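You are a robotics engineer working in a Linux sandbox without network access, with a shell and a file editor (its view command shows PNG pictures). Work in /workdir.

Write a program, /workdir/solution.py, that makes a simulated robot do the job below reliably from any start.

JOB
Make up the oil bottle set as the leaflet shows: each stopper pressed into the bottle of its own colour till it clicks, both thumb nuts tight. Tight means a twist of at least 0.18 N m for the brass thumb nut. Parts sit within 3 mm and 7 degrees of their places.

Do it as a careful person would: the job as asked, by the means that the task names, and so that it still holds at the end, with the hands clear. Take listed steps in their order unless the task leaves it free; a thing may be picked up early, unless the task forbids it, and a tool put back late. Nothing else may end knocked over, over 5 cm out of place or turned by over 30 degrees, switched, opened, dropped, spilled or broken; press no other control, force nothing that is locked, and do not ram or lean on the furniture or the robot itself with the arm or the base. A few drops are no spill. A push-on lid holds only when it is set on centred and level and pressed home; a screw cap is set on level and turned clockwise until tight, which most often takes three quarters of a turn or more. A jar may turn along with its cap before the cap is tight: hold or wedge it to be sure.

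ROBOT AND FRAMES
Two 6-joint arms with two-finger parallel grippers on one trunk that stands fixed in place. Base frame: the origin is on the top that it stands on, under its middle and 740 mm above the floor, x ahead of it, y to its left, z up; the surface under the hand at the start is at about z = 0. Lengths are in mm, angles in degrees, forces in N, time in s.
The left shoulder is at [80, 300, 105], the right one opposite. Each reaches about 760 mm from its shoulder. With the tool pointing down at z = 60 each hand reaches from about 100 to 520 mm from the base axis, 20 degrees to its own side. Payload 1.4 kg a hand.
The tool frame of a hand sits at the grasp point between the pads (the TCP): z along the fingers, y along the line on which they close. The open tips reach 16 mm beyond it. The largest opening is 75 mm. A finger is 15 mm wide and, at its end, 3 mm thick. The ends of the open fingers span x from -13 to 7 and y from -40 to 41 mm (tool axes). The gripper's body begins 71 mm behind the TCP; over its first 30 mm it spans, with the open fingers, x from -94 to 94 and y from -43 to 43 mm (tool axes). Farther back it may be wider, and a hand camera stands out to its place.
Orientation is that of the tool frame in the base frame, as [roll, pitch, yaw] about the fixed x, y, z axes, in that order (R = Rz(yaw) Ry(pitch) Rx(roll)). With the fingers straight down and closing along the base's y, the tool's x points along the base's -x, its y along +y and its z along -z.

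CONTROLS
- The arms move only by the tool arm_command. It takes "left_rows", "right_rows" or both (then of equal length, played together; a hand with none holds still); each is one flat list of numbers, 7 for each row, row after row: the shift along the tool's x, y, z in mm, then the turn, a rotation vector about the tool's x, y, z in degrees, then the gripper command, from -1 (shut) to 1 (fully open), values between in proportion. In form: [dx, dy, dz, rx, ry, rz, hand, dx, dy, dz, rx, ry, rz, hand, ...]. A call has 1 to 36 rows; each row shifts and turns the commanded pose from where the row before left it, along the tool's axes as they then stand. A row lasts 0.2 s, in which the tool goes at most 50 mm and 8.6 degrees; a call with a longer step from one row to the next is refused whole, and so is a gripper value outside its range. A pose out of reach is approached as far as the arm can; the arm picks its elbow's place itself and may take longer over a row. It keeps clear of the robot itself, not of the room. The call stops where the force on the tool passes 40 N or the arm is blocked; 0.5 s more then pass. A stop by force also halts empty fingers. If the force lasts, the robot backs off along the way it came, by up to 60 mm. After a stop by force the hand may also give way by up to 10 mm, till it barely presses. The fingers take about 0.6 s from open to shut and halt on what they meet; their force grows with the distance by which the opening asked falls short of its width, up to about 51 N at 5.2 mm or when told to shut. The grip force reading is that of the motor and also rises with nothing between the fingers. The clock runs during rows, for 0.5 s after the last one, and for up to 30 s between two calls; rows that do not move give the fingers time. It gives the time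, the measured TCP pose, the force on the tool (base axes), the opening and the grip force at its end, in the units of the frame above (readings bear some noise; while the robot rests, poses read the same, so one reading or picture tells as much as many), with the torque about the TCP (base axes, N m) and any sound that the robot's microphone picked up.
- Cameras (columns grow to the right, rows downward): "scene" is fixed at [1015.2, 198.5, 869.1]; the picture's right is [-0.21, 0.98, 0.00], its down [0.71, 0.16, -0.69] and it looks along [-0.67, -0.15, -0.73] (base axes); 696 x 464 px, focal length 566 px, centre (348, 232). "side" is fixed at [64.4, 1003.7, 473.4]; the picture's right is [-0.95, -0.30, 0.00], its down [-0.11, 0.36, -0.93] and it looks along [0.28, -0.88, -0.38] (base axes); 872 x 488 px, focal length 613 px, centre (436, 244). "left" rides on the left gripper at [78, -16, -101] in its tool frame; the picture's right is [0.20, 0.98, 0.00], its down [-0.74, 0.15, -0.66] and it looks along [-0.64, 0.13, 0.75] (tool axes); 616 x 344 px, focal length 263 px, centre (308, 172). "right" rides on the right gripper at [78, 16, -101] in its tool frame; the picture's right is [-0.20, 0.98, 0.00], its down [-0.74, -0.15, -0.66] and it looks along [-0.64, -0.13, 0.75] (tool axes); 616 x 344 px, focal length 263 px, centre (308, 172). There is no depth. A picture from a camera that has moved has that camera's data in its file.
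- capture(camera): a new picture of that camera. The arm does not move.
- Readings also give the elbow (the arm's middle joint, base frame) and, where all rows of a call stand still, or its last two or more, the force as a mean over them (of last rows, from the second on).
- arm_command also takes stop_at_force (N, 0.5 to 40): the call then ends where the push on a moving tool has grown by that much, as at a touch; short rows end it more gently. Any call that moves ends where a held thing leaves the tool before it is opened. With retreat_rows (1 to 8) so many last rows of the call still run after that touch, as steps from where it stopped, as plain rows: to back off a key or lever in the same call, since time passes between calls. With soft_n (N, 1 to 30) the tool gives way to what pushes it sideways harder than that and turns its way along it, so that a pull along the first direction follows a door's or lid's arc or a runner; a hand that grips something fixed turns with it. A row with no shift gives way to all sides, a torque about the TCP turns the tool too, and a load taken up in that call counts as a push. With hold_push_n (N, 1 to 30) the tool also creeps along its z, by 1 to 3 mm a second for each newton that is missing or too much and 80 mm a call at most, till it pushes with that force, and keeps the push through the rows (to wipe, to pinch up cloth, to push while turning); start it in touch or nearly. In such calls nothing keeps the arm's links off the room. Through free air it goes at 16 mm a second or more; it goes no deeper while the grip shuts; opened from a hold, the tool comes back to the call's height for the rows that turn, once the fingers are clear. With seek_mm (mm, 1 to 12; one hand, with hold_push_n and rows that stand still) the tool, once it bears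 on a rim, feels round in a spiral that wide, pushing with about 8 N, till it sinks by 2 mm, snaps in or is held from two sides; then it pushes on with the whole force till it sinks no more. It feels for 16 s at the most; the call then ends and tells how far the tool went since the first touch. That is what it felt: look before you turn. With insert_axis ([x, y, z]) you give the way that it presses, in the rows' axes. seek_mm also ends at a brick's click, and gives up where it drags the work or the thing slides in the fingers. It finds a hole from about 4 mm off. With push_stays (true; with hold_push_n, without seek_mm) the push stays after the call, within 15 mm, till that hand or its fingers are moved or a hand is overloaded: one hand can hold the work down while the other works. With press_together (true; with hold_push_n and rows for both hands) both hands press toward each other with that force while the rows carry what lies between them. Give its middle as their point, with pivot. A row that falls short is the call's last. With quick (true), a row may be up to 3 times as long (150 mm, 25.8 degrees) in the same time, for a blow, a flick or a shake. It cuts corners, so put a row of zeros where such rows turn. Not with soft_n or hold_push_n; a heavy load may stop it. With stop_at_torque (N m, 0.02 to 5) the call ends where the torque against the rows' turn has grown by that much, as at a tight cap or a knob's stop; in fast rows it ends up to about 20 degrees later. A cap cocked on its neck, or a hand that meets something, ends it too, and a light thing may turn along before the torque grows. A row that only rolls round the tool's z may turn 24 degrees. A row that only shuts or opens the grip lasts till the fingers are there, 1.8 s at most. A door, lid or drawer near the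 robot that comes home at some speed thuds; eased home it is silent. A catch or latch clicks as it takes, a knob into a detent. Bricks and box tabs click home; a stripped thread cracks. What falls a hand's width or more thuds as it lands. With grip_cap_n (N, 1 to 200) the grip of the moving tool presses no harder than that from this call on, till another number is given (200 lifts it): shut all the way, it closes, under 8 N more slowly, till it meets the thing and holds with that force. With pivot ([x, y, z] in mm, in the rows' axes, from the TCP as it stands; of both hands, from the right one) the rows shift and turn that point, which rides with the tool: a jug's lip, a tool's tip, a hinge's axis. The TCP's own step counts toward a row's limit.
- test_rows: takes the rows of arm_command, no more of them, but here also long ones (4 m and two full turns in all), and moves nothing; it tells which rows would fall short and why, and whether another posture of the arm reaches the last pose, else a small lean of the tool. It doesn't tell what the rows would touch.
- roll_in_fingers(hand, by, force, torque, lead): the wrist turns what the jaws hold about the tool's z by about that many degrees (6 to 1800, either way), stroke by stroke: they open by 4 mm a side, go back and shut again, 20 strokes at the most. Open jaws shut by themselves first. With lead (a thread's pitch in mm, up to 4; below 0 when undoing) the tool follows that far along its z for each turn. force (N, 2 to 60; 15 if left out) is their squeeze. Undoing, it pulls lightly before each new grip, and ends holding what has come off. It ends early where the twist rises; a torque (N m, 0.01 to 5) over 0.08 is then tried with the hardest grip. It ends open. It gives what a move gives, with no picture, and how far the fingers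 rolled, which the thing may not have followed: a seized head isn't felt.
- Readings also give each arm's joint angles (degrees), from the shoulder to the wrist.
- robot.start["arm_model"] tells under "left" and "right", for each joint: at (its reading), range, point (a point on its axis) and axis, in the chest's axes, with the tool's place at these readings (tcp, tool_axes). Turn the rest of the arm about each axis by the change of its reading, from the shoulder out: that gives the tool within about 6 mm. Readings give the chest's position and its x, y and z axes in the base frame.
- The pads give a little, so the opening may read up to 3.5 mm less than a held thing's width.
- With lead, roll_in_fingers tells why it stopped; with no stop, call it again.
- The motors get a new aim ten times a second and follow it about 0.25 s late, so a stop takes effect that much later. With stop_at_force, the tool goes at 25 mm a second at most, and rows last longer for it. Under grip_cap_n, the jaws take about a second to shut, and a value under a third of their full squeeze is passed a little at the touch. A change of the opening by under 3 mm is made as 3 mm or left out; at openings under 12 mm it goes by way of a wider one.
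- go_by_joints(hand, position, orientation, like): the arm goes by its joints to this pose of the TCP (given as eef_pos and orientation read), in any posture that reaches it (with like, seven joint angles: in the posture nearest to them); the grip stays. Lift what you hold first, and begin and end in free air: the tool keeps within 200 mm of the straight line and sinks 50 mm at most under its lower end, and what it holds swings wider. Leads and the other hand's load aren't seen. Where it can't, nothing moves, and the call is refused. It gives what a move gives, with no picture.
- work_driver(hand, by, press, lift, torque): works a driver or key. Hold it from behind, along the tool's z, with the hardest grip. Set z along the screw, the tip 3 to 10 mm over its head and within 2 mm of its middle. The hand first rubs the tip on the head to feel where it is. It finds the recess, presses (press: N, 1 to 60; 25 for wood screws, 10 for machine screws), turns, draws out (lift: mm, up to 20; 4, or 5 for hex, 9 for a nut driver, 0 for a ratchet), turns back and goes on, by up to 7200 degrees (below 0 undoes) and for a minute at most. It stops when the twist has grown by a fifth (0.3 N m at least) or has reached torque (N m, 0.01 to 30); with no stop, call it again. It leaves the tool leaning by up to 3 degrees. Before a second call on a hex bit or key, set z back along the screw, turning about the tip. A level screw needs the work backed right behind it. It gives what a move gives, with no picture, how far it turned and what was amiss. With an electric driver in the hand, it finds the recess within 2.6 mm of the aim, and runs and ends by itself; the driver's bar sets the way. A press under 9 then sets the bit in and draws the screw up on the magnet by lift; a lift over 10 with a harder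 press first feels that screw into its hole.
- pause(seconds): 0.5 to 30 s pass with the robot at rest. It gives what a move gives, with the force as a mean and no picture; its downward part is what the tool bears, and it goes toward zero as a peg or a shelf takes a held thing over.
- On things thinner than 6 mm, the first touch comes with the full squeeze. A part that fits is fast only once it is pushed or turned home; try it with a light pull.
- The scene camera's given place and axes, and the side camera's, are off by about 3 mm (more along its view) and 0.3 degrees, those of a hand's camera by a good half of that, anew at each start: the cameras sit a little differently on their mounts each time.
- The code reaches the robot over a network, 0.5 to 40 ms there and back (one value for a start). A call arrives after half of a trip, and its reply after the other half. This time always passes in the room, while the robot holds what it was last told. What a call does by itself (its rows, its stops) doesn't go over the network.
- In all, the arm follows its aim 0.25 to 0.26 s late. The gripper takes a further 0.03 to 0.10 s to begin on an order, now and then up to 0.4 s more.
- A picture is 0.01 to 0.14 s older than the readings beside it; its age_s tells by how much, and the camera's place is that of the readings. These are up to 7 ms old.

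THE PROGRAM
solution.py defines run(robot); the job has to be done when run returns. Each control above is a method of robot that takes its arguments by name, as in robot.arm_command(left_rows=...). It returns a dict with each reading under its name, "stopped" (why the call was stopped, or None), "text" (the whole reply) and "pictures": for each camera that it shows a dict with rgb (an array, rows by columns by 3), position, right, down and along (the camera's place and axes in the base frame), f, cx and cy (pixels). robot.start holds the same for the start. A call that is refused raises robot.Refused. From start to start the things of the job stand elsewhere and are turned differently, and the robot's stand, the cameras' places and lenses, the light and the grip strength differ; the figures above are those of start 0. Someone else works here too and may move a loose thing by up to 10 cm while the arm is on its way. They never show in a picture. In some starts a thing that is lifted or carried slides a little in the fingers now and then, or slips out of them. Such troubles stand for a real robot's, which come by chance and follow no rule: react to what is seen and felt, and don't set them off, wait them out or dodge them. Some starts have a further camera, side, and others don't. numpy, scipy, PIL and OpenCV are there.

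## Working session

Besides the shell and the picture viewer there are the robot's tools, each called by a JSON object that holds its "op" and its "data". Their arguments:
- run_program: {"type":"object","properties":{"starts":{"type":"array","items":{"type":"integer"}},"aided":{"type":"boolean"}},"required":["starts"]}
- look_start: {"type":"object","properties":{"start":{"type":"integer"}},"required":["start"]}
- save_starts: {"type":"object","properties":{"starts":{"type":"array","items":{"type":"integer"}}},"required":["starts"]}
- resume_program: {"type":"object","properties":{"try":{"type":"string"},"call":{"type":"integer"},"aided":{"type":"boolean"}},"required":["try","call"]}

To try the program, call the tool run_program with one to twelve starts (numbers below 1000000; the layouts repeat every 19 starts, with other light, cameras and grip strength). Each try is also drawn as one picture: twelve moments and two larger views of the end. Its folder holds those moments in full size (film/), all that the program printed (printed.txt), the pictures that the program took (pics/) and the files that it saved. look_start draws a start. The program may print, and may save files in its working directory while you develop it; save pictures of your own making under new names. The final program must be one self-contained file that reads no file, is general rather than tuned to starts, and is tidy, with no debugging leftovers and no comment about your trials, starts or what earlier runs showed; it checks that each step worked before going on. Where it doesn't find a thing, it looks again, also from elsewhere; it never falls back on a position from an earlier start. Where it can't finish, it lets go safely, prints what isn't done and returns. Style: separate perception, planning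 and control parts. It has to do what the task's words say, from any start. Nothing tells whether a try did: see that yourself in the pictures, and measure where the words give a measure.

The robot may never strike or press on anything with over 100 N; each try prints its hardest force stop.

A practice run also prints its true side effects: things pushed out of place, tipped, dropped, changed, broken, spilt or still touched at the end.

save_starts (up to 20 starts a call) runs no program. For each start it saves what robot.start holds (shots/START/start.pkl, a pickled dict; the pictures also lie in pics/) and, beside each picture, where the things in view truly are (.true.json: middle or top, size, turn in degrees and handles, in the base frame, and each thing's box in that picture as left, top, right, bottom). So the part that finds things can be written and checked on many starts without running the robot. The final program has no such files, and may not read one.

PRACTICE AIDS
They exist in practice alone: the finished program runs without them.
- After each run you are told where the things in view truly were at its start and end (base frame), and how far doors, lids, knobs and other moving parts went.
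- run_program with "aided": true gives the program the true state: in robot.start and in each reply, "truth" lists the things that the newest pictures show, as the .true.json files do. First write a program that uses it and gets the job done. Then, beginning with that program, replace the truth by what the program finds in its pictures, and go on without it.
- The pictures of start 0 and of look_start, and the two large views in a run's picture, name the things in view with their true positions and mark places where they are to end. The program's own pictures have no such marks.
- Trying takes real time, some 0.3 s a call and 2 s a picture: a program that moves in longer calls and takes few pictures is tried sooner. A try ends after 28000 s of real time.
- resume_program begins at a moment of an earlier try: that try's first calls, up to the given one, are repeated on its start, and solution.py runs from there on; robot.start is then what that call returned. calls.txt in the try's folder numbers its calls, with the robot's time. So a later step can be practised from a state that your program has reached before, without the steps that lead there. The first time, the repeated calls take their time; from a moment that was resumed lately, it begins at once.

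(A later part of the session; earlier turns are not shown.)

View /workdir/runs/052_start1037/film.png

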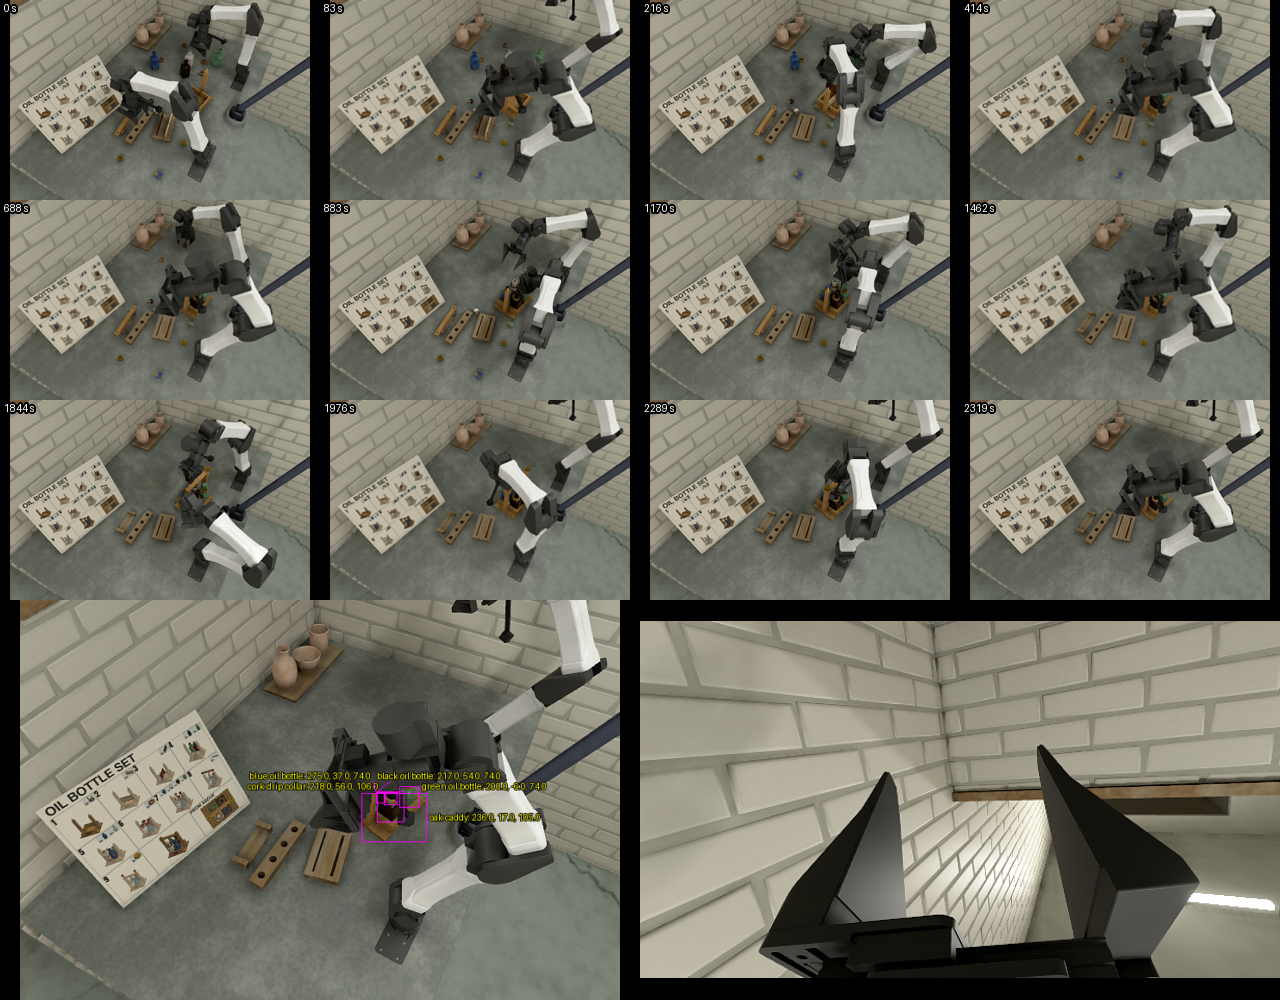

